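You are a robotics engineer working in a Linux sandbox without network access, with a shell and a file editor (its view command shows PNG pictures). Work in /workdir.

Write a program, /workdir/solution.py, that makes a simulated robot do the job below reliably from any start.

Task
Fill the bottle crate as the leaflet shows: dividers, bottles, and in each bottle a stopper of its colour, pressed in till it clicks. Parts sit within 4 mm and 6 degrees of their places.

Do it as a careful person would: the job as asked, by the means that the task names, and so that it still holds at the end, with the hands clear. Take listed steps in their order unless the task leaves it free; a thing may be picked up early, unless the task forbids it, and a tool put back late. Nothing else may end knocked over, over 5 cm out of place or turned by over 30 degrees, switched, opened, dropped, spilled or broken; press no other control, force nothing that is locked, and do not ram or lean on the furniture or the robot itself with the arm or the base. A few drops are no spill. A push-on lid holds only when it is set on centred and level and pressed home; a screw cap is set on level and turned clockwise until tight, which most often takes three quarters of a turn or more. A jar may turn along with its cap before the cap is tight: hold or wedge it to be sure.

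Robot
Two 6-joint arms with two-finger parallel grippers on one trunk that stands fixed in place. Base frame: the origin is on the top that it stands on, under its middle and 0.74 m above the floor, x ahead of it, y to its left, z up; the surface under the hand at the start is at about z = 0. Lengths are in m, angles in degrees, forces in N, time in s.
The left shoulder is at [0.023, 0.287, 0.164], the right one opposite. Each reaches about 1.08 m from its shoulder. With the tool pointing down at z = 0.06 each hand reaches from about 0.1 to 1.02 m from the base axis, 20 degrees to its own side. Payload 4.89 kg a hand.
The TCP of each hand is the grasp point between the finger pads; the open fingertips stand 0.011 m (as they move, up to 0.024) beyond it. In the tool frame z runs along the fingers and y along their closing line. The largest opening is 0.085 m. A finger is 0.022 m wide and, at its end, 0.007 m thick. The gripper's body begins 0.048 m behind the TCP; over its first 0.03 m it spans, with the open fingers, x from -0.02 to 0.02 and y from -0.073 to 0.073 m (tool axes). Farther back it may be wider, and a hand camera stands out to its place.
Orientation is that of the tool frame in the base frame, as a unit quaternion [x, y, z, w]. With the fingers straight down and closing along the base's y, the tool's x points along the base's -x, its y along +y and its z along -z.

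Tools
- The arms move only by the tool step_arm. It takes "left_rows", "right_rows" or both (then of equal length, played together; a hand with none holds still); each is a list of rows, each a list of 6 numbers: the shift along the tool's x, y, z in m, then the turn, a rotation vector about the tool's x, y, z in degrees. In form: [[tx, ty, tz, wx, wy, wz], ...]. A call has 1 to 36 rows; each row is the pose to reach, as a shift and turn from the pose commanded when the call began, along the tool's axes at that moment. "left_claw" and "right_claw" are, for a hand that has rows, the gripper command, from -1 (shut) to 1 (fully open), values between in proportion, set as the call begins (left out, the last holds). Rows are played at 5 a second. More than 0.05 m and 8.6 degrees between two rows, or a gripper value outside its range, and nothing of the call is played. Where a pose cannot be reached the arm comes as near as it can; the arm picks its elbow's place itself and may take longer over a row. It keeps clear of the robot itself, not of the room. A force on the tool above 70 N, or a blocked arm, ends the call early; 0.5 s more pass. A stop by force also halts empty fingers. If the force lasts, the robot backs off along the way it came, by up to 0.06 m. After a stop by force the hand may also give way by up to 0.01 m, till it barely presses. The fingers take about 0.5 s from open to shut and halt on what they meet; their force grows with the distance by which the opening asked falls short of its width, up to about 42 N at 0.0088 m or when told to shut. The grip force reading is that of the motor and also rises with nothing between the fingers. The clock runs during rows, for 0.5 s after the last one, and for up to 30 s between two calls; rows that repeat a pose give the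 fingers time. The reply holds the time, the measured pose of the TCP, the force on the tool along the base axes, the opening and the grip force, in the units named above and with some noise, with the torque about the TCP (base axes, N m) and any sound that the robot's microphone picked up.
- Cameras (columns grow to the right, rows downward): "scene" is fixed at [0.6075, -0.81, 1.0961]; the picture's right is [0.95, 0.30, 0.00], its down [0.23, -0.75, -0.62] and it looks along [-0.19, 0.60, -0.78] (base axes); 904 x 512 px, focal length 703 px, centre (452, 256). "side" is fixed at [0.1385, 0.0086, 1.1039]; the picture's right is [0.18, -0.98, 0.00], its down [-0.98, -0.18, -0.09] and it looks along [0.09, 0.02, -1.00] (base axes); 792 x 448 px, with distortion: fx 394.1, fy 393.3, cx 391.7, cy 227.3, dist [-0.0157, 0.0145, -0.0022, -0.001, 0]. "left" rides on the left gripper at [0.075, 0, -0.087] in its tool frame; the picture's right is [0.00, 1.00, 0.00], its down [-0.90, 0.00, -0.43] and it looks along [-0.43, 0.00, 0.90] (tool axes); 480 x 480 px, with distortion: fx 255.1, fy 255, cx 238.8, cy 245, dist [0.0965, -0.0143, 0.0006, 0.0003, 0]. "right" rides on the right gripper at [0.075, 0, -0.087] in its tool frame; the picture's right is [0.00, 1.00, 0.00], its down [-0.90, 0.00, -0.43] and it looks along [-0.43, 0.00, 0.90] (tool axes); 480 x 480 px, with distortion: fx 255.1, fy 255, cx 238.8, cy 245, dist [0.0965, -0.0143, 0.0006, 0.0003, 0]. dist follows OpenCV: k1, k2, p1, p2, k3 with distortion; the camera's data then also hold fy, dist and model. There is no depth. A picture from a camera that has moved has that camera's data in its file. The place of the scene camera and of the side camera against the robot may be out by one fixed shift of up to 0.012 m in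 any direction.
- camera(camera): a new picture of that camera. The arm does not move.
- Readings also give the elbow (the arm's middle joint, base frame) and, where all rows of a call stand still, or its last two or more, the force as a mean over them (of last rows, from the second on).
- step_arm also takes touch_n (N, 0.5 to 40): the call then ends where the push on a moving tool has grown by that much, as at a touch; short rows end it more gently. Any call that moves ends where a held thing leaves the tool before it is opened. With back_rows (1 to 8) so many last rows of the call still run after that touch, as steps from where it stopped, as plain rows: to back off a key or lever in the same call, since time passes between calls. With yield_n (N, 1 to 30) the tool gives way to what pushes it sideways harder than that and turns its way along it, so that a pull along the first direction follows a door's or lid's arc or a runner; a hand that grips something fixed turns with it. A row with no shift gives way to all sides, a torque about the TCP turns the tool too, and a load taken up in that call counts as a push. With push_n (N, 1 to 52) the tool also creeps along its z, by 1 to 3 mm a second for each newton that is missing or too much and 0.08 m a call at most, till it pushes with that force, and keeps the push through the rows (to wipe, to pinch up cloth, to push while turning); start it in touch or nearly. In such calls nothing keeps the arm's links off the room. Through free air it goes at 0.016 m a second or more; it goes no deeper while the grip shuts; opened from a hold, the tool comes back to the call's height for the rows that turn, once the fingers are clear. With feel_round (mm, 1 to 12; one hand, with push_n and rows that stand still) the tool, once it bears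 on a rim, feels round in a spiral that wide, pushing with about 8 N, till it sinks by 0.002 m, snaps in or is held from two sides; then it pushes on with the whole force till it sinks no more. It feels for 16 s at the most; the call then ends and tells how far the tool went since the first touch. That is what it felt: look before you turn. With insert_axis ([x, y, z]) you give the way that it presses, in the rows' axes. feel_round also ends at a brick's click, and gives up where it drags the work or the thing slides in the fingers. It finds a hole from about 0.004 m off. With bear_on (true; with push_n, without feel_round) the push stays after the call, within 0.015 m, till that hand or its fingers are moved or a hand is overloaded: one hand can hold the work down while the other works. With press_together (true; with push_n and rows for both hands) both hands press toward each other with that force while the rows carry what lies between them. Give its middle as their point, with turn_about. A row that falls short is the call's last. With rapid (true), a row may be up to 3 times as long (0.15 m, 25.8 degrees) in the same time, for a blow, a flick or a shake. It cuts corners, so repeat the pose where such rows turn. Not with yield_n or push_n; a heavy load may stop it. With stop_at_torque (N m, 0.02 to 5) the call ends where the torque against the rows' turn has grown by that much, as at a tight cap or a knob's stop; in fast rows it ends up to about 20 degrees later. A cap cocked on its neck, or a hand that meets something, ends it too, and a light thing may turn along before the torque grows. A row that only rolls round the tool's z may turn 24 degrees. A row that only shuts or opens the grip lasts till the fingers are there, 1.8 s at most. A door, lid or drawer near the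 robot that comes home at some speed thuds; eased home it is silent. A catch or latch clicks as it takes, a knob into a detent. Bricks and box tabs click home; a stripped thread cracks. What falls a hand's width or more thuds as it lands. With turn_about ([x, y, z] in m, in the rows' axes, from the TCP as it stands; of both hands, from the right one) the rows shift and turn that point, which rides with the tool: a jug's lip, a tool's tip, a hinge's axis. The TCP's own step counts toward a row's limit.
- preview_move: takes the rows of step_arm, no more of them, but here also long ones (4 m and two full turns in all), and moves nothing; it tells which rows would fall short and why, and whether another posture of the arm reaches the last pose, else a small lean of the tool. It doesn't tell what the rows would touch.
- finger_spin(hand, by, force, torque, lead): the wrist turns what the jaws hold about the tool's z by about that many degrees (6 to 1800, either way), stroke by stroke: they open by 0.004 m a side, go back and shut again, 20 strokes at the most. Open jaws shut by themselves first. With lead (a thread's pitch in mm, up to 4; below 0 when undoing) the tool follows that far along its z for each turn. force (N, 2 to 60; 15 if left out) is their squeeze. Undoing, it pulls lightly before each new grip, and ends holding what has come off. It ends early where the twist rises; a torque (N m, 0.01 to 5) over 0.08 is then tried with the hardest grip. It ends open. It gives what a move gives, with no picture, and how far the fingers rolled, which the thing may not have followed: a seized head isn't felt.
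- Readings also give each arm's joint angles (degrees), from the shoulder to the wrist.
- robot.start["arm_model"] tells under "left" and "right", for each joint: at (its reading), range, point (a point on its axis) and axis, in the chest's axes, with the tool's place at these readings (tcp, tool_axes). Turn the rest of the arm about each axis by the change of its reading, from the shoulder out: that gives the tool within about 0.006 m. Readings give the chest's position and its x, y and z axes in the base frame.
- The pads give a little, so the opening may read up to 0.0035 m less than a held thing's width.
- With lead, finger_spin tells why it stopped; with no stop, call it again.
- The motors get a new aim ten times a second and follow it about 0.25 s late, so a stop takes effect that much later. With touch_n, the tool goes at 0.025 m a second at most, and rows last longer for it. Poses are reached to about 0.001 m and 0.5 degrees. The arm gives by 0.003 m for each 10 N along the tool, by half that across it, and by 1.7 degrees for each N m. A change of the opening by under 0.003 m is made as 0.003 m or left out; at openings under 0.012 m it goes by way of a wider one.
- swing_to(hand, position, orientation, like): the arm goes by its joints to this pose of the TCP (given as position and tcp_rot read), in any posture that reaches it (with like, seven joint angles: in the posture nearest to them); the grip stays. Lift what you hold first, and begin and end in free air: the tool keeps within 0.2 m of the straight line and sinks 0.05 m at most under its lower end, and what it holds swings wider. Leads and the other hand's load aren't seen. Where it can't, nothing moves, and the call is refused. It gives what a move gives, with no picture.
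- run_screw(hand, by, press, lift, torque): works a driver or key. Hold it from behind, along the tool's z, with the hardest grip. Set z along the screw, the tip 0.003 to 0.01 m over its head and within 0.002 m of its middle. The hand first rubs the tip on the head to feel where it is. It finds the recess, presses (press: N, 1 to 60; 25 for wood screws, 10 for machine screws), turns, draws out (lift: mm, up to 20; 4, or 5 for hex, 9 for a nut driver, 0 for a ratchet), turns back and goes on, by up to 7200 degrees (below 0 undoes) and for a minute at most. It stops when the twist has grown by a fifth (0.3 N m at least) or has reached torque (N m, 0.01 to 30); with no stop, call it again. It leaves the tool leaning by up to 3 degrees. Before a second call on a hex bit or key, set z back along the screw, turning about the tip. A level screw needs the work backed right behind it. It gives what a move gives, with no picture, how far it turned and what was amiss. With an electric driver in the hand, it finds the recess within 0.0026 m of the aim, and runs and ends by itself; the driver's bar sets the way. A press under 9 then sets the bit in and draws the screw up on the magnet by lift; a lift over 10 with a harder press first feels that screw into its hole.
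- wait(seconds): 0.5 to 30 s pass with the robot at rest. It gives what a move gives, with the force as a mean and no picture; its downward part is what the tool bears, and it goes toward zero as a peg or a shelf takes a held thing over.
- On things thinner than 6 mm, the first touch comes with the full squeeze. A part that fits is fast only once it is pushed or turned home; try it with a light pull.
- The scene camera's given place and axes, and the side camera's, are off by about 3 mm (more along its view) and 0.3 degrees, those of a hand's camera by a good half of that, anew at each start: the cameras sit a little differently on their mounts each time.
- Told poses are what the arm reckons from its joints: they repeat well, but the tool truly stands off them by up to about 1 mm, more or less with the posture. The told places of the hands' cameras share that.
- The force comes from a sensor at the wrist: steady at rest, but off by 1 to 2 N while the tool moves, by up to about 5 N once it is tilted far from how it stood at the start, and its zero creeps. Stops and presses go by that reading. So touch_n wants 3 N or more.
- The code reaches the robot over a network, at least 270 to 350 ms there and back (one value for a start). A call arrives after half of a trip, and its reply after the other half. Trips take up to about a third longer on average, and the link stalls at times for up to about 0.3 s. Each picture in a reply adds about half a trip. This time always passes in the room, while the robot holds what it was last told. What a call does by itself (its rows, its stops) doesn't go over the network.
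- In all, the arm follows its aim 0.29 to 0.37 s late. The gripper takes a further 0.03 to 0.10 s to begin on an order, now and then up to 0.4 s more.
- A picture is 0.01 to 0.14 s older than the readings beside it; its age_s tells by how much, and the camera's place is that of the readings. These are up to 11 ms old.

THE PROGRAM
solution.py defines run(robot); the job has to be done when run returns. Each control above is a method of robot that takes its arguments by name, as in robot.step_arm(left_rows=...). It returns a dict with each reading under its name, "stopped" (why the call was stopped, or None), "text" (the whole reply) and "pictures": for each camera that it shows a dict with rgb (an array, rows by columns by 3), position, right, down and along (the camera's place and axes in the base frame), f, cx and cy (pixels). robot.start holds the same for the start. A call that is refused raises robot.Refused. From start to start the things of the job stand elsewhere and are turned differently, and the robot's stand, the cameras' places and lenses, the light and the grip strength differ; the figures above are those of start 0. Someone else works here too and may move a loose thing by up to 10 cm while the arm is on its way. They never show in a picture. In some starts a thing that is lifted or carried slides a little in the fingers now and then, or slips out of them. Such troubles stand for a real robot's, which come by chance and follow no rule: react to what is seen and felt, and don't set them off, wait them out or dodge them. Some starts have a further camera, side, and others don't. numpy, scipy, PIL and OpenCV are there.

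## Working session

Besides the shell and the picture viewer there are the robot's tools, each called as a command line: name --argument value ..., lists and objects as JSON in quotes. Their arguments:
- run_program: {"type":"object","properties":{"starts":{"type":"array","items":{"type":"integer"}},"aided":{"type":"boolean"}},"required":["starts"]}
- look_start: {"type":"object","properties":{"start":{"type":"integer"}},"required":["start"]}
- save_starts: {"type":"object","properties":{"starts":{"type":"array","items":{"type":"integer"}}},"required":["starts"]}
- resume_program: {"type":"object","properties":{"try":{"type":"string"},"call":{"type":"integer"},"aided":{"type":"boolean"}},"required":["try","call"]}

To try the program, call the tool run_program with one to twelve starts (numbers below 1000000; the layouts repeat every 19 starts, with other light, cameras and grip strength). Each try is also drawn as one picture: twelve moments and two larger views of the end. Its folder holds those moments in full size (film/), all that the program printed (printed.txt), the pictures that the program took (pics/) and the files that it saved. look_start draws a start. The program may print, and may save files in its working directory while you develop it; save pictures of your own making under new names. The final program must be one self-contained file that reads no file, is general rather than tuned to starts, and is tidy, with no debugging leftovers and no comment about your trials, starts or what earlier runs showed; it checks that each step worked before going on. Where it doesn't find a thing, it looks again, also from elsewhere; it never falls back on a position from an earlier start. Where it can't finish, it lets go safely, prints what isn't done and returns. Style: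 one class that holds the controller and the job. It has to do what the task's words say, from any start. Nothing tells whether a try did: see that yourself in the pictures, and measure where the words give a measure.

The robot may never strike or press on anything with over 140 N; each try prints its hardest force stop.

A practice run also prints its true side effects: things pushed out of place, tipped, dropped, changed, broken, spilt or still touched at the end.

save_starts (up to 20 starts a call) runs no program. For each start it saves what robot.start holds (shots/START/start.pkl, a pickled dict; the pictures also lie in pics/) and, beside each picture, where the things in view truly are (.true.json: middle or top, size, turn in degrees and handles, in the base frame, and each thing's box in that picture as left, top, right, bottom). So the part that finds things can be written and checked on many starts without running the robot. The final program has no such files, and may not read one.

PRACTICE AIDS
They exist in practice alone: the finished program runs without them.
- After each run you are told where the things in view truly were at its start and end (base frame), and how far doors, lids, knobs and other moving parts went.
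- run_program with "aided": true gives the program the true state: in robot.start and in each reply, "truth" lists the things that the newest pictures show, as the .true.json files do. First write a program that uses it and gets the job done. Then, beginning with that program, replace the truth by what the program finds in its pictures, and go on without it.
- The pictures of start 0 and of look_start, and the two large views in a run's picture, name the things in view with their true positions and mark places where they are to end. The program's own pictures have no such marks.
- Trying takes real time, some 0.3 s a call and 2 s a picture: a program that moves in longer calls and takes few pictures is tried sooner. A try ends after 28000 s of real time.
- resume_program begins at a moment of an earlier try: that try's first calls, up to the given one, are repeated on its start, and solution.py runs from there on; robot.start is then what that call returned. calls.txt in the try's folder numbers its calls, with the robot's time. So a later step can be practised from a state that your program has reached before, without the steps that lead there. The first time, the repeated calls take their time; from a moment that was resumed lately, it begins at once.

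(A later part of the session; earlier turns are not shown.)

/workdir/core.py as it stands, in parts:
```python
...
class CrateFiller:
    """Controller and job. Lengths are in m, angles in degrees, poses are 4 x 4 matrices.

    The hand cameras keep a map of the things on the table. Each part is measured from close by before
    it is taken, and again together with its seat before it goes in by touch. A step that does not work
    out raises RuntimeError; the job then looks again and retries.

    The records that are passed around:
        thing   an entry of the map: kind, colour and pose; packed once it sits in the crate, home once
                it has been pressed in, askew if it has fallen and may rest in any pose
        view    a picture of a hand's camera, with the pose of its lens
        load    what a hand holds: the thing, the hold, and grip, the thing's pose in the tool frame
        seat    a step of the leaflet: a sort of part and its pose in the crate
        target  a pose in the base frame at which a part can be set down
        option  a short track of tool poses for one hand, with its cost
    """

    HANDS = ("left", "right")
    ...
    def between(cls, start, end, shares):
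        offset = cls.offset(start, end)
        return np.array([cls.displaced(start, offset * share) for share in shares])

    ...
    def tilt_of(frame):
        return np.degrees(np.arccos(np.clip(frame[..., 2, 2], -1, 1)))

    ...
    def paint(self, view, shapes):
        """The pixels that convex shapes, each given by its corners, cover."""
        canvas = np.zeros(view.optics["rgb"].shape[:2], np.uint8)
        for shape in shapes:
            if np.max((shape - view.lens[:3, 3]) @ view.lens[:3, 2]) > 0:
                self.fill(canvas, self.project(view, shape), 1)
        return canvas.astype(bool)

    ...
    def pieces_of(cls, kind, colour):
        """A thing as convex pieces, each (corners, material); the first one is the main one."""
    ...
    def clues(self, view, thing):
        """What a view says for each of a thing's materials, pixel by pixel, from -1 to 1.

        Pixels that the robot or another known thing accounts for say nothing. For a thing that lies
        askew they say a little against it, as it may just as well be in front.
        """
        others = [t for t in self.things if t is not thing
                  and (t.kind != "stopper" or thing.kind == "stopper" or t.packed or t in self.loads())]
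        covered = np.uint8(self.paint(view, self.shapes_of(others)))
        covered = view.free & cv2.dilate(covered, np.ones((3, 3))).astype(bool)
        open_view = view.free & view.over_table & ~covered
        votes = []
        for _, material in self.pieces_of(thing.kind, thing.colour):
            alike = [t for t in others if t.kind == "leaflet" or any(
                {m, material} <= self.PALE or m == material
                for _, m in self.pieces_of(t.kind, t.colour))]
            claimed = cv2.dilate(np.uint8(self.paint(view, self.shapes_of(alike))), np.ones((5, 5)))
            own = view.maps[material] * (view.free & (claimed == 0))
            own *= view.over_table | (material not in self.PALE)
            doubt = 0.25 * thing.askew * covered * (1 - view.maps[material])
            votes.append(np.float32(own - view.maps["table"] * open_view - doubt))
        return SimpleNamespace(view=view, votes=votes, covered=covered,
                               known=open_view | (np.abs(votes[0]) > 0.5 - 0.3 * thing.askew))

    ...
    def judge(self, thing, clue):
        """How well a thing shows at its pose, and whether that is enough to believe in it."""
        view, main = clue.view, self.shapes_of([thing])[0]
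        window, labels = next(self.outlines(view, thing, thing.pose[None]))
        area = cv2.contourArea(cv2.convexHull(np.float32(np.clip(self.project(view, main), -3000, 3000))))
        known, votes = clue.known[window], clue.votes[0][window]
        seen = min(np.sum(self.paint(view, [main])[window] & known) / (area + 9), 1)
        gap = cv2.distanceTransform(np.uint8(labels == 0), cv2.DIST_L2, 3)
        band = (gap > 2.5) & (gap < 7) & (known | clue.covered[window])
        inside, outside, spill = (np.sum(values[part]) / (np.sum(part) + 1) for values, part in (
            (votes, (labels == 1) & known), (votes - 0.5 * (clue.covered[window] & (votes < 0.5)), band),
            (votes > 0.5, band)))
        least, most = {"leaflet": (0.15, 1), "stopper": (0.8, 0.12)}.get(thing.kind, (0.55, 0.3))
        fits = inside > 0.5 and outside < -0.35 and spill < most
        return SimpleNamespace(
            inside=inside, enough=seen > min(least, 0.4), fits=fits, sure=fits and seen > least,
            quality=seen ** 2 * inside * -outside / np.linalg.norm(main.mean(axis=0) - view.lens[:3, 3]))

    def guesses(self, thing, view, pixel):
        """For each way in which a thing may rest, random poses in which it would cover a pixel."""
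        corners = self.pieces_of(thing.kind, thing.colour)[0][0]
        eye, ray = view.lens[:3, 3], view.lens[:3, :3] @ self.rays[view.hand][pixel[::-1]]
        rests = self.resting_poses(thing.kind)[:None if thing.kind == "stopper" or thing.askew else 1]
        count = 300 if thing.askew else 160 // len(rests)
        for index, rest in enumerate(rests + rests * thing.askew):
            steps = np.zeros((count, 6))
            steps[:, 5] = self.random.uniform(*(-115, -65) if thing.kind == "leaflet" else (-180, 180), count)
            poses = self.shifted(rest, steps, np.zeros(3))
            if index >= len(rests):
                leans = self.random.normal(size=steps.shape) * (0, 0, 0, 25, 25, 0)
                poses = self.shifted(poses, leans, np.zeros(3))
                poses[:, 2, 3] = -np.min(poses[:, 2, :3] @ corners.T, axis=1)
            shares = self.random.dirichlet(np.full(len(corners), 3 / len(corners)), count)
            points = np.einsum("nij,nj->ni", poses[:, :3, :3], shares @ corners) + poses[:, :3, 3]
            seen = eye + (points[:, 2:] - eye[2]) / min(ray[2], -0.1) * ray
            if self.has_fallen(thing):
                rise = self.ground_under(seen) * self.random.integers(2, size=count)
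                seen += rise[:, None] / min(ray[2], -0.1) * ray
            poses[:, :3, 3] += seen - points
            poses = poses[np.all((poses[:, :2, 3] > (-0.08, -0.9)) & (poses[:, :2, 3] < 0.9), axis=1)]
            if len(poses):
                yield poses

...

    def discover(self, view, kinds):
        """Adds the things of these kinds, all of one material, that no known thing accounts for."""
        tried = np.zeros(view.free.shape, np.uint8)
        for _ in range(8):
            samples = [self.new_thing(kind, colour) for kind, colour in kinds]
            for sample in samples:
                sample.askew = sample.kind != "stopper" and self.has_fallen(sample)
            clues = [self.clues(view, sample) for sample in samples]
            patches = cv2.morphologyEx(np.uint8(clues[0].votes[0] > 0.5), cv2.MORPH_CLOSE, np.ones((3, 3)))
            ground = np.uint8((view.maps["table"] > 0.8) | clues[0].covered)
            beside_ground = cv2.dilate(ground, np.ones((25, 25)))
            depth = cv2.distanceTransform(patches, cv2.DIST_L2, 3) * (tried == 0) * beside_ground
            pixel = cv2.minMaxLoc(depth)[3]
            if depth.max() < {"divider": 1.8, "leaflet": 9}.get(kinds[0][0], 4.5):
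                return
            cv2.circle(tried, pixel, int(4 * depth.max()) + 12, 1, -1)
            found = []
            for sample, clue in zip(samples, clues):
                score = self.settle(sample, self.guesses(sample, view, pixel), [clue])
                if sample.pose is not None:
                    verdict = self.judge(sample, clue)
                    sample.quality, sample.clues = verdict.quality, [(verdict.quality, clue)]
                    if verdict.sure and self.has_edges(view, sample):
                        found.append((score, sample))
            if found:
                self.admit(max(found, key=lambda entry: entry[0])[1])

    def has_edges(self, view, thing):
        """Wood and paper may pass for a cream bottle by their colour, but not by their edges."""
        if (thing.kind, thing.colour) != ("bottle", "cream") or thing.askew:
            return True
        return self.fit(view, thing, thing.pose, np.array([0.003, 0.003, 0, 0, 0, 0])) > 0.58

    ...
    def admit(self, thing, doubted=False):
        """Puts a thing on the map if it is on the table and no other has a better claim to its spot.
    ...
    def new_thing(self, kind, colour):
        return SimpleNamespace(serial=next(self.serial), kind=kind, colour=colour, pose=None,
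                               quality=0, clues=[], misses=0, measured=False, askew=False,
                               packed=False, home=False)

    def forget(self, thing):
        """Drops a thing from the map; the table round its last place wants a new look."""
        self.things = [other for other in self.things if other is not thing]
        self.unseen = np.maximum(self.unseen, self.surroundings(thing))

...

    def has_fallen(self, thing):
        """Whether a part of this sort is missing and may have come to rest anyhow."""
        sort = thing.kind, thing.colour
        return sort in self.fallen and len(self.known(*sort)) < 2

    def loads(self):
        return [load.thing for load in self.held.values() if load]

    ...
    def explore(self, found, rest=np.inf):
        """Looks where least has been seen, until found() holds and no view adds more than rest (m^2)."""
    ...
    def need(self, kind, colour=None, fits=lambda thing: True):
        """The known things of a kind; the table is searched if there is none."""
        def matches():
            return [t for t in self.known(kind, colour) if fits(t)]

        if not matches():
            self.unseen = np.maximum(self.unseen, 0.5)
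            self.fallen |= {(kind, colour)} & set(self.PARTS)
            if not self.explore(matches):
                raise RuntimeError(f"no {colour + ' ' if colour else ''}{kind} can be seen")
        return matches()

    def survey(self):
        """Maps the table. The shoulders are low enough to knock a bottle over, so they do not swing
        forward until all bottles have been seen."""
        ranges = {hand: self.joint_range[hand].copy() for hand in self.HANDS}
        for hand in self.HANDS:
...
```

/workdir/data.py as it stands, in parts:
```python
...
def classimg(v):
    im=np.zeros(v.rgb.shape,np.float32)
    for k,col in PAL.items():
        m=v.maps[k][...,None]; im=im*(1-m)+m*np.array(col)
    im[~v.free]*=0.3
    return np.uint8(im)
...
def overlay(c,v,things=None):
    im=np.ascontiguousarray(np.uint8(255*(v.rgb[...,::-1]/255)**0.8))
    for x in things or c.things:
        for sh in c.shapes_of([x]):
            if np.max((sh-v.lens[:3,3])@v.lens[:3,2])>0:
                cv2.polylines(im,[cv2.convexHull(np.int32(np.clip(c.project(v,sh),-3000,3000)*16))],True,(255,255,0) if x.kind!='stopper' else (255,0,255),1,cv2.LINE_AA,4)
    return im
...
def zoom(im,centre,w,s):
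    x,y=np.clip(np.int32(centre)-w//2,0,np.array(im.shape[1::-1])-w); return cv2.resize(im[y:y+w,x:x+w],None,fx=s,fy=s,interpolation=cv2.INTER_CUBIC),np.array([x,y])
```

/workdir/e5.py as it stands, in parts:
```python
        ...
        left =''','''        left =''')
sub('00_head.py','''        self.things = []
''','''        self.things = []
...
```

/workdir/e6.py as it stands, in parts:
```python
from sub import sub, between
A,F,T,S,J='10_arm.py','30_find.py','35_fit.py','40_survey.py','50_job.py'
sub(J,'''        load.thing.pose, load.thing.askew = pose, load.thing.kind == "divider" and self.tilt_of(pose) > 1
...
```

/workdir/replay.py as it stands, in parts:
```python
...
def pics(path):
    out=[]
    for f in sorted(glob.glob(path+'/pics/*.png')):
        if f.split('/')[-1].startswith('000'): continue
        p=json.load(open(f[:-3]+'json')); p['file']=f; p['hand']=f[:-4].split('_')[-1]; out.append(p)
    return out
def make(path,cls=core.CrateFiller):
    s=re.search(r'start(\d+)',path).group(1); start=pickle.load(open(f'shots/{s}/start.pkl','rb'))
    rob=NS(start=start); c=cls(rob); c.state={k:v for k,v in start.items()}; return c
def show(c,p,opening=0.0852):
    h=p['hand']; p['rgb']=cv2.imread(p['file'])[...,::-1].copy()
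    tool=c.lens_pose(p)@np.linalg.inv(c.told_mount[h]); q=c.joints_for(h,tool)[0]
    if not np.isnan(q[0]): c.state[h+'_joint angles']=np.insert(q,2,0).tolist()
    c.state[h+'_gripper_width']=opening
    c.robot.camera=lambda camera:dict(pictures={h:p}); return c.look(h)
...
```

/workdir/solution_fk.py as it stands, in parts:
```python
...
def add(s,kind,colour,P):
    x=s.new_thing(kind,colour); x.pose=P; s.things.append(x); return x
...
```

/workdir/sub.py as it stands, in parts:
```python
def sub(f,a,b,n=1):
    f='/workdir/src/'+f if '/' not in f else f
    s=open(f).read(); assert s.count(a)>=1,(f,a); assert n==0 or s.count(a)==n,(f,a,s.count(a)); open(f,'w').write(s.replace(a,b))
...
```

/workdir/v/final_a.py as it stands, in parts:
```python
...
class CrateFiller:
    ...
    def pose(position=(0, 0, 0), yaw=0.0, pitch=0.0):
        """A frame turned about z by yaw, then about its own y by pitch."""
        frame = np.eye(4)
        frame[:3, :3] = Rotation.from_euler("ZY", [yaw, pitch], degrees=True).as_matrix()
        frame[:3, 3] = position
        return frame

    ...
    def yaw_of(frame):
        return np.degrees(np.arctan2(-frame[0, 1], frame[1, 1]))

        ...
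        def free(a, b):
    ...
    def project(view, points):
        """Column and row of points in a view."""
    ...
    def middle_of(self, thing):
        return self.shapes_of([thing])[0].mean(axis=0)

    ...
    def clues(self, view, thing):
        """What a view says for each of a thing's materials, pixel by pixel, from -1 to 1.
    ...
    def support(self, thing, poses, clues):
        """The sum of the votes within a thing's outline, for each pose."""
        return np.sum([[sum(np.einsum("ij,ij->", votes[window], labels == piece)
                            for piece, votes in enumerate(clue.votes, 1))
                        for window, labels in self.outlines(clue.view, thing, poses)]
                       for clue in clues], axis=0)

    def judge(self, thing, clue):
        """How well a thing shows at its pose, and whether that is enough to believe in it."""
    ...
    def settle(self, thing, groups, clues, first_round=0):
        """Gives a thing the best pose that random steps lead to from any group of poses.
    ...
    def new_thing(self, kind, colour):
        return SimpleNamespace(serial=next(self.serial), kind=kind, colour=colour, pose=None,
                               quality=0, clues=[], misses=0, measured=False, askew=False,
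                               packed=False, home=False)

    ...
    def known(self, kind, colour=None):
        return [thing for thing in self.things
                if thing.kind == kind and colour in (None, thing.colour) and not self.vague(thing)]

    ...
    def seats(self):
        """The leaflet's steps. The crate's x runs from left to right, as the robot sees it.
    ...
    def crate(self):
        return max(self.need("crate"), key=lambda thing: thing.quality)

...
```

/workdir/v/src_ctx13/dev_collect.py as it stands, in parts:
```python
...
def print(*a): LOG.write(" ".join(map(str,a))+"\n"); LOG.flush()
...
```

```bash
cd /workdir && export OMP_NUM_THREADS=1 && cat > t_r1.py <<'E'
from replay import *
c=make('runs/047_start100'); ims=[]
for i,p in enumerate(pics('runs/047_start100')[:8]):
    v=show(c,p)
    if i in (1,2,3,7):
        ims.append(np.vstack([data.overlay(c,v),data.classimg(v)]))
        keep=c.things; c.things=[t for t in keep if t.kind not in('block','rack') or t.pose[1,3]<0.05]
        x=c.new_thing('crate',None); x.pose=c.pose((0.36,0.19,0),-90); cl=c.clues(v,x); print(i,c.judge(x,cl),c.support(x,x.pose[None],[cl]))
        c.settle(x,[x.pose[None]],[cl]); print('   ',np.round(x.pose[:2,3],3),c.yaw_of(x.pose),c.judge(x,cl),c.support(x,x.pose[None],[cl]))
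        c.things=keep
cv2.imwrite('/tmp/a.png',np.hstack(ims))
E
python3 t_r1.py
```

```text
1 namespace(inside=np.float64(0.9817779763259391), enough=np.True_, fits=np.True_, sure=np.False_, quality=np.float64(0.2398048350832162)) [5122.9175]
    [0.358 0.187] -90.49632799294247 namespace(inside=np.float64(0.975639979398793), enough=np.True_, fits=np.True_, sure=np.False_, quality=np.float64(0.2503935421882631)) [5253.8213]
2 namespace(inside=np.float64(0.9939161993906505), enough=np.True_, fits=np.True_, sure=np.False_, quality=np.float64(0.5887243633019461)) [6707.94]
    [0.359 0.187] -90.6592597166359 namespace(inside=np.float64(0.9936654638707335), enough=np.True_, fits=np.True_, sure=np.True_, quality=np.float64(0.6118888037952251)) [6841.3867]
3 namespace(inside=np.float64(0.9933144936256877), enough=np.True_, fits=np.True_, sure=np.True_, quality=np.float64(1.2581460716403428)) [9388.809]
    [0.361 0.19 ] -89.94307777416725 namespace(inside=np.float64(0.990286975762886), enough=np.True_, fits=np.True_, sure=np.True_, quality=np.float64(1.2693572793705226)) [9394.854]
7 namespace(inside=np.float64(0.990627585537946), enough=np.True_, fits=np.True_, sure=np.False_, quality=np.float64(0.35456714029349984)) [6024.007]
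    [0.358 0.189] -89.2251881547547 namespace(inside=np.float64(0.9909941166215233), enough=np.True_, fits=np.True_, sure=np.False_, quality=np.float64(0.36792821683911875)) [6128.3076]
```

View /tmp/a.png

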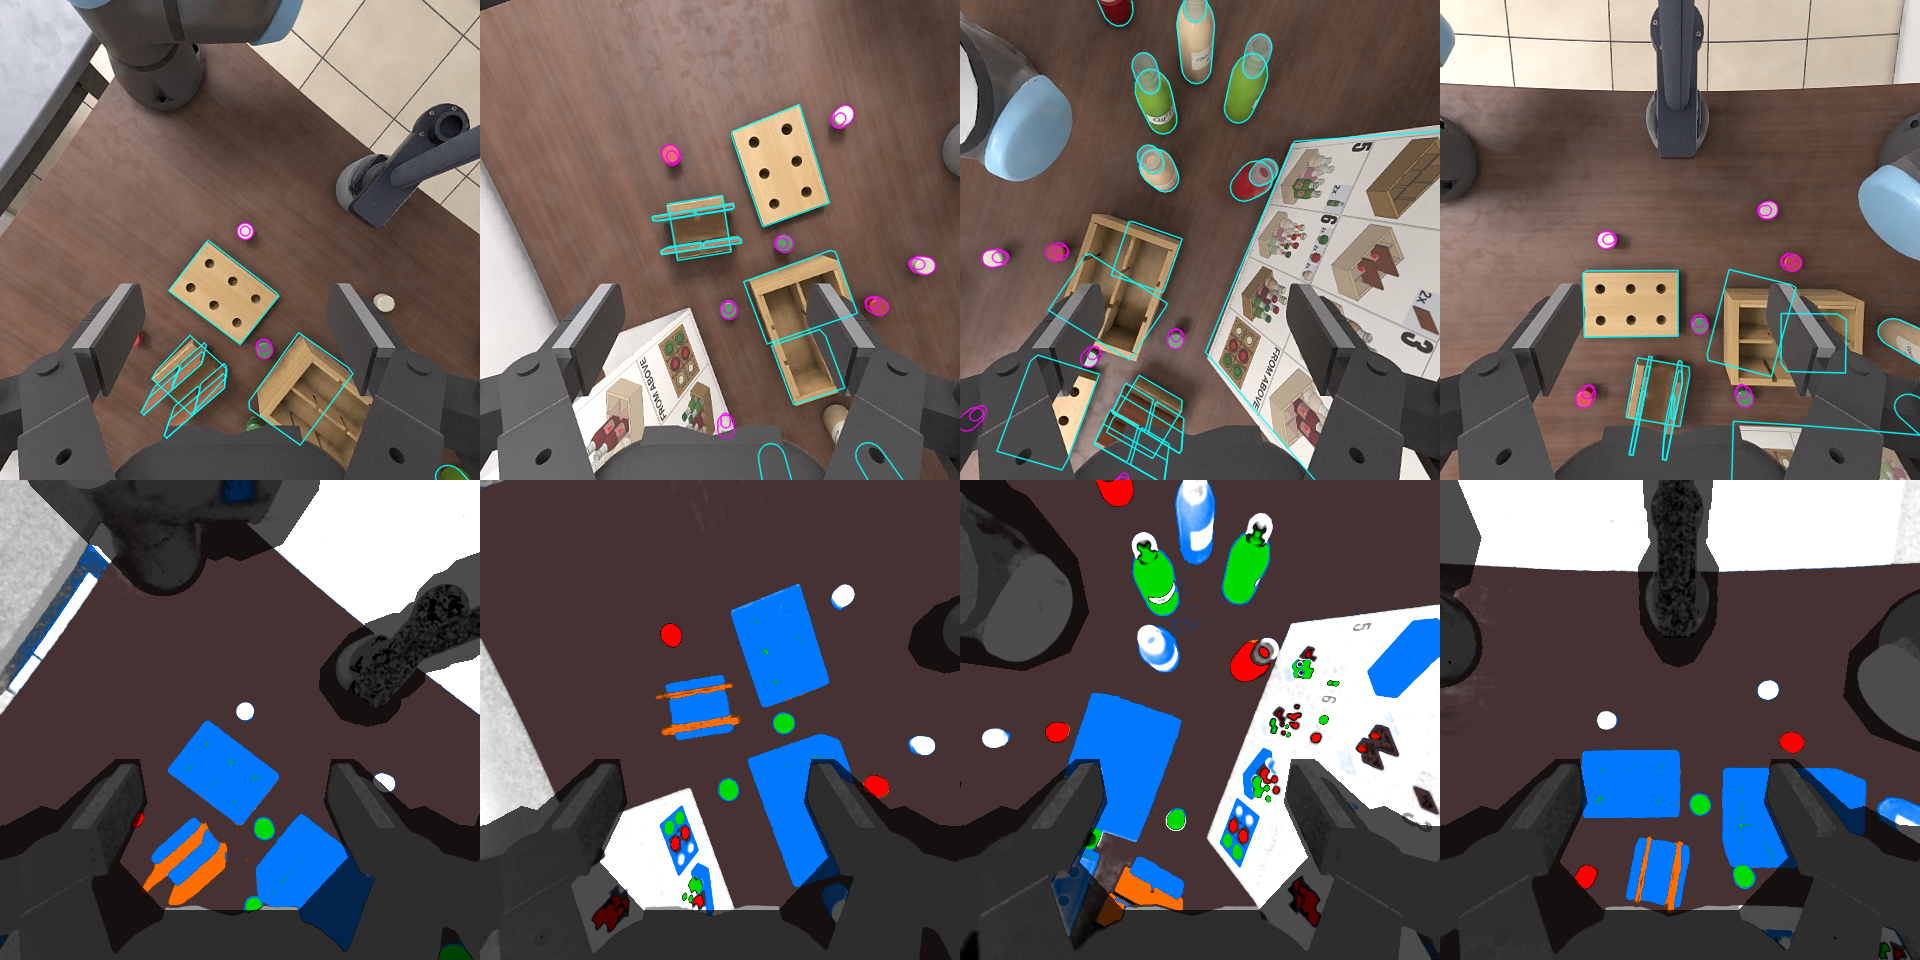

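```bash
cd /workdir && grep -n -v "step_arm\|preview_move\|camera" runs/047_start103/calls.txt | head; python3 - <<'E'
import cv2,glob,numpy as np,re
w=[int(l.split()[0]) for l in open('runs/047_start103/calls.txt') if 'wait' in l][0]
f=[x for x in sorted(glob.glob('runs/047_start103/pics/*.png')) if int(x.split('/')[-1][:3])>w-3][:12]
im=[cv2.resize(cv2.imread(x),(400,400)) for x in f]
for i,x in zip(im,f): cv2.putText(i,x.split('/')[-1],(5,15),0,.5,(0,255,255))
cv2.imwrite('/tmp/a.png',np.vstack([np.hstack(im[i:i+4]) for i in (0,4,8)]))
E
```

```text
261:261 568.6 s wait
```

View /tmp/a.png

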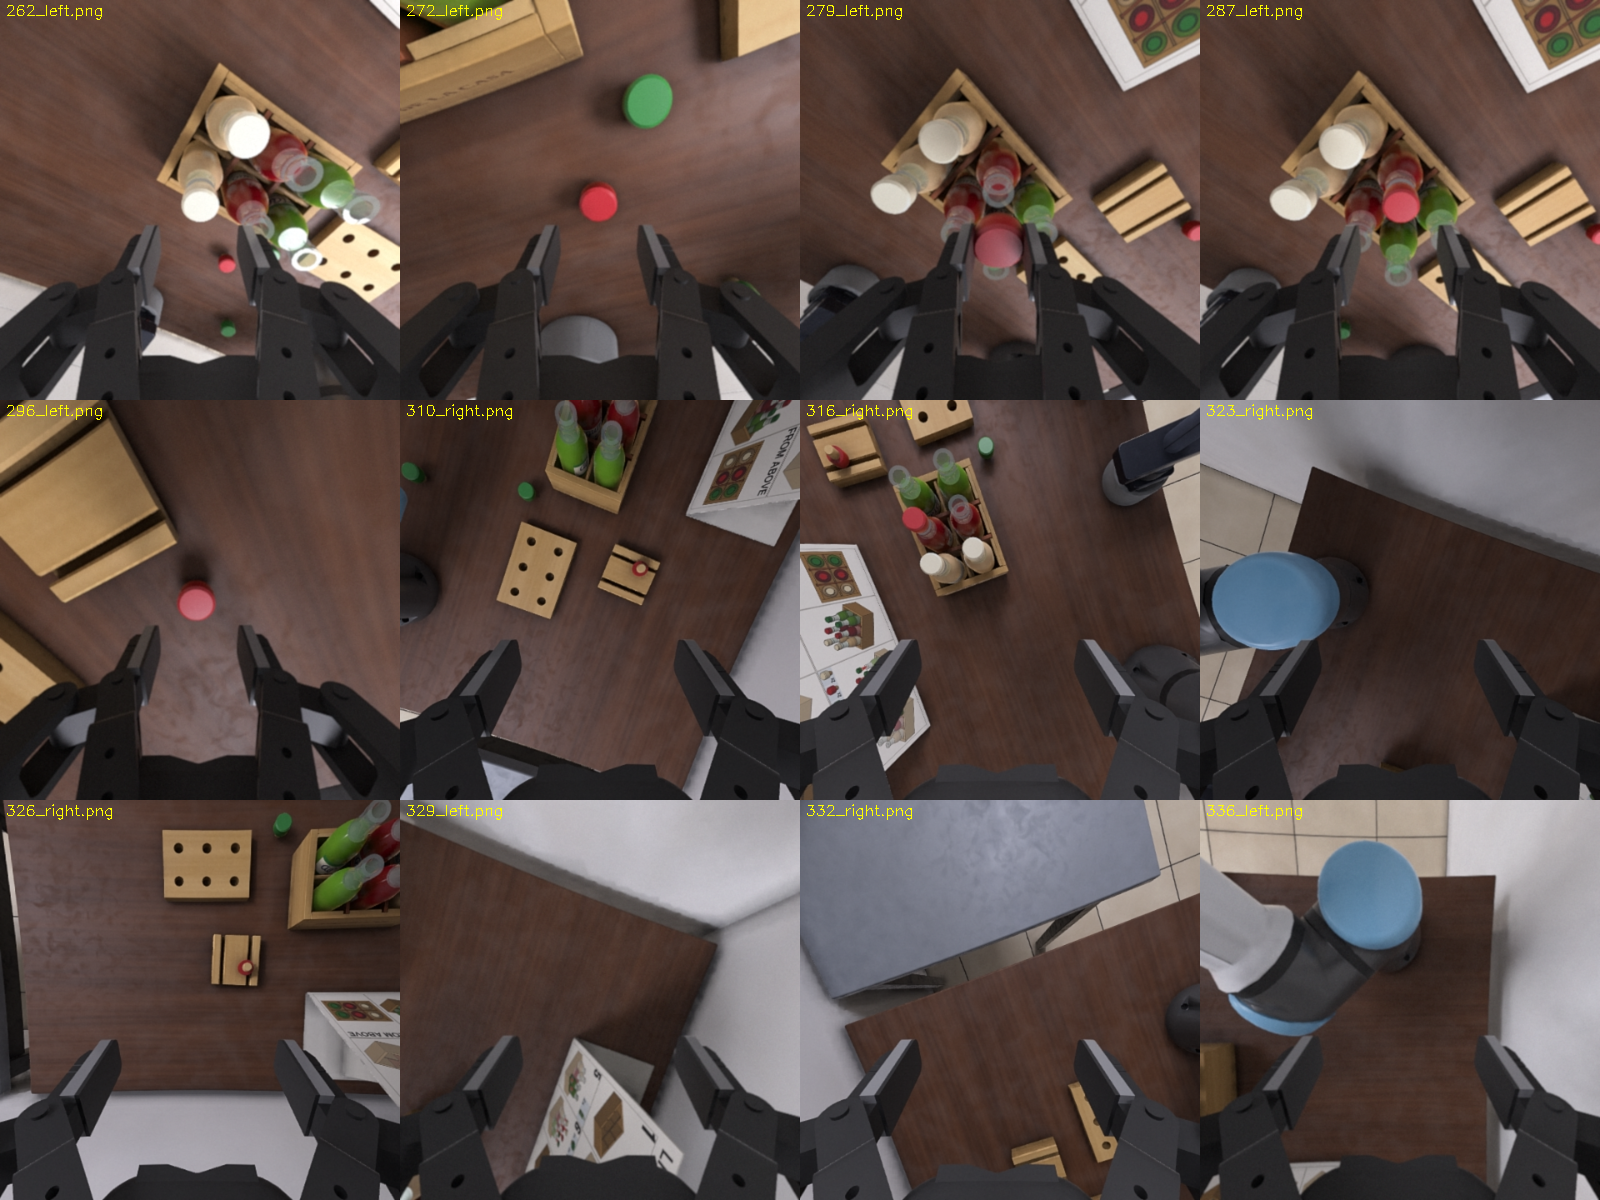

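```bash
cd /workdir && export OMP_NUM_THREADS=1 && cat > t_r2.py <<'E'
from replay import *
path='runs/047_start103'; c=make(path); P=pics(path)
for p in P[:8]: show(c,p)
print([(t.kind,t.colour,np.round(t.pose[:2,3],3).tolist()) for t in c.things if t.kind not in('bottle',)])
c.things=[t for t in c.things if t.kind in('crate','block','rack','leaflet')]
cr=c.crate(); 
for s in c.seats()[:11]:
    x=c.new_thing(s.kind,s.colour); x.pose=cr.pose@s.pose; x.packed=True; c.things.append(x)
c.fallen.add(('stopper','red')); ims=[]
for p in [p for p in P if int(p['file'].split('/')[-1][:3])>=310][:40]:
    v=show(c,p); x=c.new_thing('stopper','red'); x.pose=c.pose((0.513,-0.205,0.056),0,180)
    px=c.project(v,c.middle_of(x))
    if not (np.all((px>10)&(px<470)) and v.free[int(px[1]),int(px[0])]): continue
    keep=c.things; c.things=[t for t in keep if not(t.kind=='stopper' and not t.packed)]
    cl=c.clues(v,x); patches=cv2.morphologyEx(np.uint8(cl.votes[0]>.5),cv2.MORPH_CLOSE,np.ones((3,3))); d=cv2.distanceTransform(patches,cv2.DIST_L2,3)
    a,b=np.int32(px); c.settle(x,[x.pose[None]],[cl],2); j=c.judge(x,cl); c.things=keep
    print(p['file'][-13:],'depth %.1f'%d[max(b-20,0):b+20,max(a-20,0):a+20].max(),np.round(x.pose[:3,3],3),'in %.2f'%j.inside,j.enough,j.fits,j.sure,[(t.colour,np.round(t.pose[:3,3],3).tolist()) for t in c.known('stopper') if not t.packed])
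    if len(ims)<8: ims.append(np.vstack([data.zoom(im,px,60,4)[0] for im in (data.overlay(c,v,[x]),data.classimg(v))]))
cv2.imwrite('/tmp/a.png',np.hstack(ims))
E
python3 t_r2.py
```

```text
[('crate', None, [0.361, -0.011]), ('stopper', 'red', [0.191, -0.093]), ('stopper', 'green', [0.251, -0.145]), ('divider', None, [0.501, -0.196]), ('block', None, [0.316, -0.287]), ('rack', None, [0.498, -0.226]), ('stopper', 'cream', [0.229, -0.398]), ('stopper', 'red', [0.536, -0.321]), ('leaflet', None, [0.654, 0.146]), ('stopper', 'cream', [0.138, -0.234]), ('stopper', 'green', [0.049, -0.192]), ('divider', None, [0.494, -0.251])]
310_right.png depth 2.9 [ 0.513 -0.205  0.056] in 0.97 True True False [('green', [0.25, -0.144, 0.0]), ('green', [0.048, -0.191, 0.0])]
316_right.png depth 7.0 [ 0.515 -0.206  0.056] in 0.99 True True False [('green', [0.251, -0.143, 0.0]), ('green', [0.048, -0.191, 0.0])]
326_right.png depth 2.9 [ 0.515 -0.205  0.056] in 0.96 True True False [('green', [0.253, -0.144, 0.0]), ('green', [0.048, -0.191, 0.0])]
351_right.png depth 2.9 [ 0.516 -0.203  0.056] in 0.98 True True False [('green', [0.253, -0.144, 0.0]), ('green', [0.048, -0.192, 0.0])]
364_right.png depth 3.8 [ 0.518 -0.204  0.056] in 0.98 True True False [('green', [0.252, -0.143, 0.0]), ('green', [0.048, -0.191, 0.0])]
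370_right.png depth 4.2 [ 0.518 -0.203  0.056] in 0.97 True True False [('green', [0.252, -0.143, 0.0]), ('green', [0.048, -0.191, 0.0])]
380_right.png depth 4.2 [ 0.517 -0.203  0.056] in 0.98 True True False [('green', [0.252, -0.144, 0.0]), ('green', [0.048, -0.191, 0.0])]
392_right.png depth 2.9 [ 0.513 -0.205  0.056] in 0.97 True True False [('green', [0.252, -0.144, 0.0]), ('green', [0.048, -0.191, 0.0])]
/422_left.png depth 2.7 [ 0.513 -0.206  0.056] in 0.96 True True False [('green', [0.049, -0.192, 0.0]), ('green', [0.252, -0.145, 0.0])]
432_right.png depth 4.2 [ 0.517 -0.203  0.056] in 0.97 True True False [('green', [0.049, -0.192, 0.0]), ('green', [0.252, -0.145, 0.0])]
438_right.png depth 5.2 [ 0.517 -0.206  0.056] in 0.98 True True False [('green', [0.049, -0.192, 0.0]), ('green', [0.252, -0.145, 0.0])]
445_right.png depth 3.3 [ 0.516 -0.203  0.056] in 0.97 True True False [('green', [0.049, -0.192, 0.0]), ('green', [0.252, -0.145, 0.0])]
```

View /tmp/a.png

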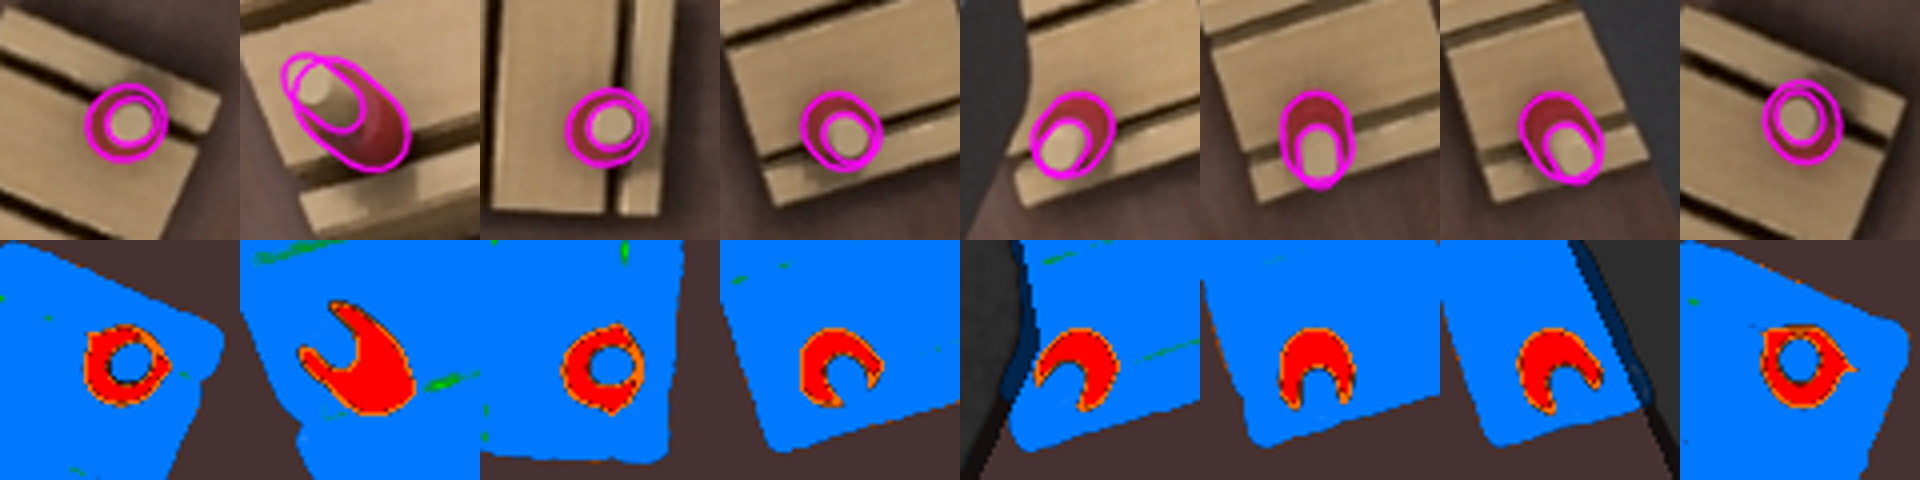

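```bash
cd /workdir && export OMP_NUM_THREADS=1 && cp core.py core_old.py && cat sub.py && python3 - <<'E'
from sub import *
sub('30_find.py','''        open_view = view.free & view.over_table & ~covered
        votes = []
''','''        open_view = view.free & view.over_table & ~covered
        pale = self.PALE - {"wood"} if thing.fallen and thing.kind == "stopper" else self.PALE
        votes = []
''')
sub('30_find.py','''                {m, material} <= self.PALE or m == material
                for _, m in self.pieces_of(t.kind, t.colour))]''','''                {m, material} <= pale or m == material for _, m in self.pieces_of(t.kind, t.colour))]''')
sub('30_find.py','''        askew they say a little against it, as it may just as well be in front.
''','''        askew they say a little against it, as it may just as well be in front. Pale materials may pass
        for one another, but a fallen stopper has to be told from the wood that it may lie on.
''')
sub('30_find.py','''        seen = min(np.sum(self.paint(view, [main])[window] & known) / (area + 9), 1)
''','''        behind_itself = (labels > 1) & view.free[window] & thing.fallen
        seen = min(np.sum(self.paint(view, [main])[window] & (known | behind_itself)) / (area + 9), 1)
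''')
sub('30_find.py','''            if self.has_fallen(thing):
                rise''','''            if thing.fallen:
                rise''')
between('30_find.py','    def discover(','    def has_edges(','''    def discover(self, view, kinds):
        """Adds the things of these kinds, all of one material, that no known thing accounts for.

        A patch is left for a later view if a thing that is mostly hidden explains it clearly best.
        """
        tried = np.zeros(view.free.shape, np.uint8)
        for _ in range(8):
            samples = [self.new_thing(kind, colour) for kind, colour in kinds]
            clues = [self.clues(view, sample) for sample in samples]
            patches = cv2.morphologyEx(np.uint8(clues[0].votes[0] > 0.5), cv2.MORPH_CLOSE, np.ones((3, 3)))
            ground = np.uint8((view.maps["table"] > 0.8) | clues[0].covered)
            beside_ground = cv2.dilate(ground, np.ones((25, 25)))
            depth = cv2.distanceTransform(patches, cv2.DIST_L2, 3) * (tried == 0) * beside_ground
            pixel = cv2.minMaxLoc(depth)[3]
            thinnest = {"divider": 1.8, "leaflet": 9, "stopper": 2.4 if samples[0].fallen else 4.5}
            if depth.max() < thinnest.get(samples[0].kind, 4.5):
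                return
            cv2.circle(tried, pixel, int(4 * depth.max()) + 12, 1, -1)
            found = []
            for sample, clue in zip(samples, clues):
                score = self.settle(sample, self.guesses(sample, view, pixel), [clue])
                if sample.pose is not None:
                    verdict = self.judge(sample, clue)
                    sample.quality, sample.clues = verdict.quality, [(verdict.quality, clue)]
                    if verdict.fits and self.has_edges(view, sample):
                        found.append((score, sample) if verdict.sure else (0.9 * score, None))
            best = max(found, key=lambda entry: entry[0], default=(0, None))[1]
            if best:
                self.admit(best)

''')
sub('40_survey.py','''        return SimpleNamespace(serial=next(self.serial), kind=kind, colour=colour, pose=None,
                               quality=0, clues=[], misses=0, measured=False, askew=False,
                               packed=False, home=False)
''','''        """An entry for the map. While a part of its sort is missing, it may have come to rest anyhow."""
        fallen = (kind, colour) in self.fallen and len(self.known(kind, colour)) < 2
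        return SimpleNamespace(serial=next(self.serial), kind=kind, colour=colour, pose=None,
                               quality=0, clues=[], misses=0, measured=False, fallen=fallen,
                               askew=fallen and kind != "stopper", packed=False, home=False)
''')
between('40_survey.py','    def has_fallen(','    def loads(','')
sub('40_survey.py','''        """The known things of a kind; the table is searched if there is none."""
''','''        """The known things of a kind. If there is none, the table is searched; if that is in vain,
        the low wooden things, for which it may have been mistaken, are mapped anew."""
''')
sub('40_survey.py','''            if not self.explore(matches):
                raise RuntimeError(f"no {colour + ' ' if colour else ''}{kind} can be seen")
        return matches()
''','''            if not self.explore(matches):
                for thing in self.known("block") + self.known("rack"):
                    self.forget(thing)
                self.explore(matches, rest=0.025)
        if not matches():
            raise RuntimeError(f"no {colour + ' ' if colour else ''}{kind} can be seen")
        return matches()
''')
sub('00_head.py','''it has been pressed in, askew if it has fallen and may rest in any pose''','''it has been pressed in, fallen if it was found after a fall, askew if it may rest in any pose''')
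E
grep -n "has_fallen\|new_thing" src/*.py; ./mk; awk 'length>110' solution.py; python3 replay.py runs/047_start100 8; python3 t_r2.py
```

```text
def sub(f,a,b,n=1):
    f='/workdir/src/'+f if '/' not in f else f
    s=open(f).read(); assert s.count(a)>=1,(f,a); assert n==0 or s.count(a)==n,(f,a,s.count(a)); open(f,'w').write(s.replace(a,b))
def between(f,a,b,new):
    """replaces from the start of a up to (not including) b"""
    f='/workdir/src/'+f; s=open(f).read(); i=s.index(a); j=s.index(b,i+1) if b else len(s); open(f,'w').write(s[:i]+new+s[j:])
src/30_find.py:211:            samples = [self.new_thing(kind, colour) for kind, colour in kinds]
src/40_survey.py:4:    def new_thing(self, kind, colour):
src/dev_common.py:34:    x=s.new_thing(kind,colour); x.pose=P; s.things.append(x); return x
src/dev_truth.py:34:    x=s.new_thing(kind,colour); x.pose=P; s.things.append(x); return x
003_left.png [[-0.03, 0.29], [0.71, 0.85]] [[-0.15000000596046448, 0.25]]
   new red bottle#0 [0.504, 0.422] y152 q0.86
   new red bottle#1 [0.207, 0.611] y169 q1.94
   new green bottle#3 [0.33, 0.476] y-51 q1.30
   new green bottle#4 [0.447, 0.543] y-170 q1.83
   new cream bottle#15 [0.355, 0.577] y134 q2.01
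   new cream stopper#32 [0.561, 0.322] y-90 q0.62
007_right.png [[-0.03, -0.47], [0.71, 0.85]] [[-0.15000000596046448, 0.23999999463558197]]
   new  divider#41 [0.486, -0.008] y-11 q0.82
   new  divider#42 [0.477, -0.063] y169 q0.65
   new  block#45 [0.312, -0.085] y90 q1.97
   new  block#49 [0.37, 0.145] y3 q1.05
   new  rack#54 [0.477, -0.038] y85 q0.44
   new cream stopper#64 [0.195, -0.126] y4 q2.07
   new green stopper#68 [0.349, 0.041] y162 q1.86
011_right.png [[-0.03, -0.47], [0.79, 0.85]] [[-0.15000000596046448, 0.23000000417232513]]
   new  rack#82 [0.383, 0.273] y-89 q0.70
   new cream stopper#106 [0.141, 0.156] y-136 q1.52
   new red stopper#110 [0.483, -0.17] y121 q2.10
   new red stopper#111 [0.233, 0.2] y115 q1.78
   new green stopper#113 [0.483, 0.121] y80 q2.07
015_right.png [[-0.03, -0.47], [0.79, 0.85]] [[-0.14000000059604645, 0.23999999463558197]]
   gone  block#49 [0.353, 0.145] y2 q1.05
   gone  rack#82 [0.382, 0.246] y-89 q0.70
   gone cream stopper#32 [0.561, 0.322] y-90 q0.62
   new  block#137 [0.328, 0.228] y-89 q0.25
   new  leaflet#156 [0.639, 0.306] y-86 q0.06
   new cream bottle#158 [0.363, 0.389] y-22 q2.34
019_right.png [[-0.03, -0.49], [0.79, 0.85]] [[-0.14000000059604645, 0.27000001072883606]]
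023_left.png [[-0.03, -0.49], [0.79, 0.87]] [[-0.14000000059604645, 0.25]]
027_right.png [[-0.03, -0.51], [0.79, 0.87]] [[-0.14000000059604645, 0.27000001072883606]]
031_right.png [[-0.03, -0.51], [0.79, 0.87]] [[-0.14000000059604645, 0.23999999463558197]]
[('crate', None, [0.361, -0.011]), ('stopper', 'red', [0.191, -0.092]), ('stopper', 'green', [0.251, -0.144]), ('divider', None, [0.502, -0.196]), ('block', None, [0.315, -0.286]), ('rack', None, [0.498, -0.225]), ('stopper', 'cream', [0.228, -0.398]), ('stopper', 'red', [0.536, -0.322]), ('leaflet', None, [0.653, 0.147]), ('stopper', 'cream', [0.138, -0.235]), ('stopper', 'green', [0.049, -0.192]), ('divider', None, [0.499, -0.252])]
310_right.png depth 2.9 [ 0.514 -0.206  0.056] in 0.97 True True True [('green', [0.25, -0.143, 0.0]), ('green', [0.048, -0.191, 0.0])]
316_right.png depth 7.0 [ 0.515 -0.206  0.056] in 0.99 True True True [('green', [0.251, -0.143, 0.0]), ('green', [0.048, -0.191, 0.0])]
326_right.png depth 2.9 [ 0.515 -0.205  0.056] in 0.97 True True True [('green', [0.252, -0.144, 0.0]), ('green', [0.048, -0.191, 0.0])]
351_right.png depth 2.9 [ 0.516 -0.203  0.056] in 0.98 True True True [('green', [0.252, -0.145, 0.0]), ('green', [0.048, -0.192, 0.0])]
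364_right.png depth 3.8 [ 0.518 -0.204  0.056] in 0.98 True True True [('green', [0.252, -0.143, 0.0]), ('green', [0.048, -0.192, 0.0])]
370_right.png depth 4.2 [ 0.518 -0.203  0.056] in 0.97 True True True [('green', [0.252, -0.143, 0.0]), ('green', [0.048, -0.192, 0.0])]
380_right.png depth 4.2 [ 0.517 -0.203  0.056] in 0.97 True True True [('green', [0.252, -0.144, 0.0]), ('green', [0.049, -0.191, 0.0])]
392_right.png depth 2.9 [ 0.513 -0.205  0.056] in 0.97 True True True [('green', [0.252, -0.144, 0.0]), ('green', [0.049, -0.191, 0.0])]
/422_left.png depth 2.7 [ 0.513 -0.206  0.056] in 0.96 True True True [('green', [0.049, -0.192, 0.0]), ('green', [0.251, -0.145, 0.0])]
432_right.png depth 4.2 [ 0.517 -0.203  0.056] in 0.97 True True True [('green', [0.049, -0.192, 0.0]), ('green', [0.251, -0.145, 0.0])]
438_right.png depth 5.2 [ 0.516 -0.206  0.056] in 0.98 True True True [('green', [0.049, -0.192, 0.0]), ('green', [0.251, -0.145, 0.0])]
445_right.png depth 3.3 [ 0.516 -0.203  0.056] in 0.97 True True True [('green', [0.049, -0.192, 0.0]), ('green', [0.251, -0.145, 0.0])]
```

```bash
cd /workdir && export OMP_NUM_THREADS=1 && cat > loud.py <<'E'
import core,numpy as np,sys
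class Loud(core.CrateFiller):
    loud=()
    def settle(s,thing,groups,clues,first_round=0):
        r=super().settle(thing,groups,clues,first_round)
        if thing.kind in s.loud and thing.pose is not None and sys._getframe(1).f_code.co_name=='discover':
            j=s.judge(thing,clues[0]); print(f"      try {thing.colour or ''} {thing.kind} {np.round(thing.pose[:3,3],3)} y{s.yaw_of(thing.pose):.0f} tilt{s.tilt_of(thing.pose):.0f} score {r:.0f} in {j.inside:.2f} fits {j.fits} sure {j.sure}")
        return r
    def admit(s,thing,doubted=False):
        super().admit(thing,doubted)
        if thing.kind in s.loud: print('      admit',thing.kind,thing in s.things)
E
python3 - <<'E'
from replay import *
from loud import Loud
path='runs/047_start100'; c=make(path,Loud)
for i,p in enumerate(pics(path)[:4]):
    print(i); c.loud=('crate','block','rack') if i else (); show(c,p)
path='runs/047_start103'; c=make(path,Loud); P=pics(path)
for p in P[:8]: show(c,p)
c.things=[t for t in c.things if t.kind in('crate','block','rack','leaflet')]
cr=c.crate(); 
for s in c.seats()[:11]:
    x=c.new_thing(s.kind,s.colour); x.pose=cr.pose@s.pose; x.packed=True; c.things.append(x)
c.fallen.add(('stopper','red')); c.loud=('stopper',)
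for p in [p for p in P if int(p['file'].split('/')[-1][:3])>=310][:2]: print(p['file']); show(c,p)
E
```

```text
0
1
      try  crate [ 0.355 -0.085  0.   ] y1 tilt0 score 3452 in 0.34 fits False sure False
      try  block [ 0.312 -0.085 -0.   ] y90 tilt0 score 5828 in 0.99 fits True sure True
      try  rack [ 0.319 -0.119  0.   ] y-88 tilt0 score 2991 in 0.99 fits False sure False
      admit block True
      try  crate [0.357 0.186 0.   ] y91 tilt0 score 5251 in 0.97 fits True sure False
      try  block [ 0.37   0.145 -0.   ] y3 tilt0 score 5070 in 0.92 fits True sure True
      try  rack [0.375 0.136 0.   ] y-176 tilt0 score 3359 in 1.00 fits False sure False
      admit block True
      try  crate [ 0.547 -0.011  0.   ] y15 tilt0 score -377 in -0.12 fits False sure False
      try  block [ 0.519 -0.031 -0.   ] y-175 tilt0 score 758 in 0.28 fits False sure False
      try  rack [ 0.477 -0.038  0.   ] y85 tilt0 score 1676 in 0.91 fits True sure True
      admit rack True
2
      try  crate [ 0.359  0.286 -0.   ] y90 tilt0 score 2364 in 0.96 fits True sure False
      try  block [0.371 0.247 0.   ] y90 tilt0 score 2380 in 0.97 fits True sure False
      try  rack [ 0.383  0.273 -0.   ] y-89 tilt0 score 2360 in 0.99 fits True sure True
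      admit rack True
      try  crate [0.638 0.212 0.   ] y84 tilt0 score 2223 in 0.24 fits False sure False
      try  block [ 0.651  0.202 -0.   ] y3 tilt0 score 1875 in 0.29 fits False sure False
      try  rack [ 0.67  0.21 -0.  ] y22 tilt0 score 1129 in 0.31 fits False sure False
      try  crate [ 0.639  0.22  -0.   ] y-96 tilt0 score 2222 in 0.25 fits False sure False
      try  block [0.649 0.202 0.   ] y-179 tilt0 score 1873 in 0.29 fits False sure False
      try  rack [ 0.612  0.24  -0.   ] y73 tilt0 score 1009 in 0.29 fits False sure False
3
      try  crate [ 0.361  0.189 -0.   ] y-89 tilt0 score 5832 in 0.95 fits True sure False
      try  block [ 0.348  0.137 -0.   ] y164 tilt0 score 3882 in 0.89 fits False sure False
      try  rack [0.383 0.131 0.   ] y89 tilt0 score 2994 in 0.99 fits False sure False
      try  crate [ 0.361  0.188 -0.   ] y-85 tilt0 score 5495 in 0.87 fits True sure False
      try  block [ 0.348  0.137 -0.   ] y-18 tilt0 score 3874 in 0.89 fits False sure False
      try  rack [ 0.319  0.217 -0.   ] y90 tilt0 score 2257 in 0.96 fits False sure False
      try  crate [ 0.697  0.457 -0.   ] y-132 tilt0 score 4493 in 0.36 fits False sure False
      try  block [ 0.745  0.491 -0.   ] y-127 tilt0 score 3843 in 0.58 fits False sure False
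      try  rack [0.722 0.44  0.   ] y140 tilt0 score 1816 in 0.44 fits False sure False
      try  crate [0.362 0.202 0.   ] y117 tilt0 score 3429 in 0.45 fits False sure False
      try  block [0.328 0.228 0.   ] y-89 tilt0 score 2468 in 0.59 fits True sure True
      try  rack [0.347 0.419 0.   ] y73 tilt0 score -555 in -0.17 fits False sure False
      admit block True
      try  crate [ 0.642  0.291 -0.   ] y91 tilt0 score 2368 in 0.25 fits False sure False
      try  block [0.65  0.133 0.   ] y159 tilt0 score 1532 in 0.26 fits False sure False
      try  rack [ 0.613  0.143 -0.   ] y-113 tilt0 score 895 in 0.26 fits False sure False
      try  crate [0.36  0.191 0.   ] y90 tilt0 score 3789 in 0.96 fits True sure False
      try  block [0.373 0.146 0.   ] y-103 tilt0 score 2561 in 0.81 fits True sure False
      try  rack [0.384 0.226 0.   ] y-89 tilt0 score 1249 in 0.93 fits True sure False
      try  crate [0.659 0.425 0.   ] y-103 tilt0 score 3846 in 0.26 fits False sure False
      try  block [ 0.66   0.346 -0.   ] y-167 tilt0 score 1710 in 0.26 fits False sure False
      try  rack [ 0.607  0.219 -0.   ] y-125 tilt0 score 879 in 0.28 fits False sure False
      try  crate [ 0.64   0.213 -0.   ] y93 tilt0 score 2070 in 0.24 fits False sure False
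      try  block [ 0.647  0.132 -0.   ] y-25 tilt0 score 1520 in 0.25 fits False sure False
      try  rack [0.662 0.115 0.   ] y159 tilt0 score 901 in 0.25 fits False sure False
      admit block False
runs/047_start103/pics/310_right.png
      try cream stopper [ 0.806 -0.122  0.007] y-122 tilt62 score 129 in 0.60 fits False sure False
      try cream stopper [ 0.805 -0.069  0.006] y-118 tilt62 score 124 in 0.54 fits False sure False
      try cream stopper [ 0.818 -0.275  0.015] y177 tilt90 score 107 in 0.58 fits False sure False
      try cream stopper [ 0.806 -0.185  0.007] y-125 tilt62 score 118 in 0.56 fits False sure False
      try red stopper [ 0.511 -0.207  0.026] y158 tilt0 score 143 in 0.96 fits True sure False
      try green stopper [ 0.25  -0.143  0.   ] y58 tilt0 score 408 in 0.99 fits True sure True
      admit stopper True
      try green stopper [ 0.048 -0.191  0.   ] y-146 tilt0 score 488 in 0.95 fits True sure True
      admit stopper True
runs/047_start103/pics/316_right.png
      try red stopper [ 0.508 -0.195  0.026] y-68 tilt0 score 314 in 0.98 fits True sure False
```

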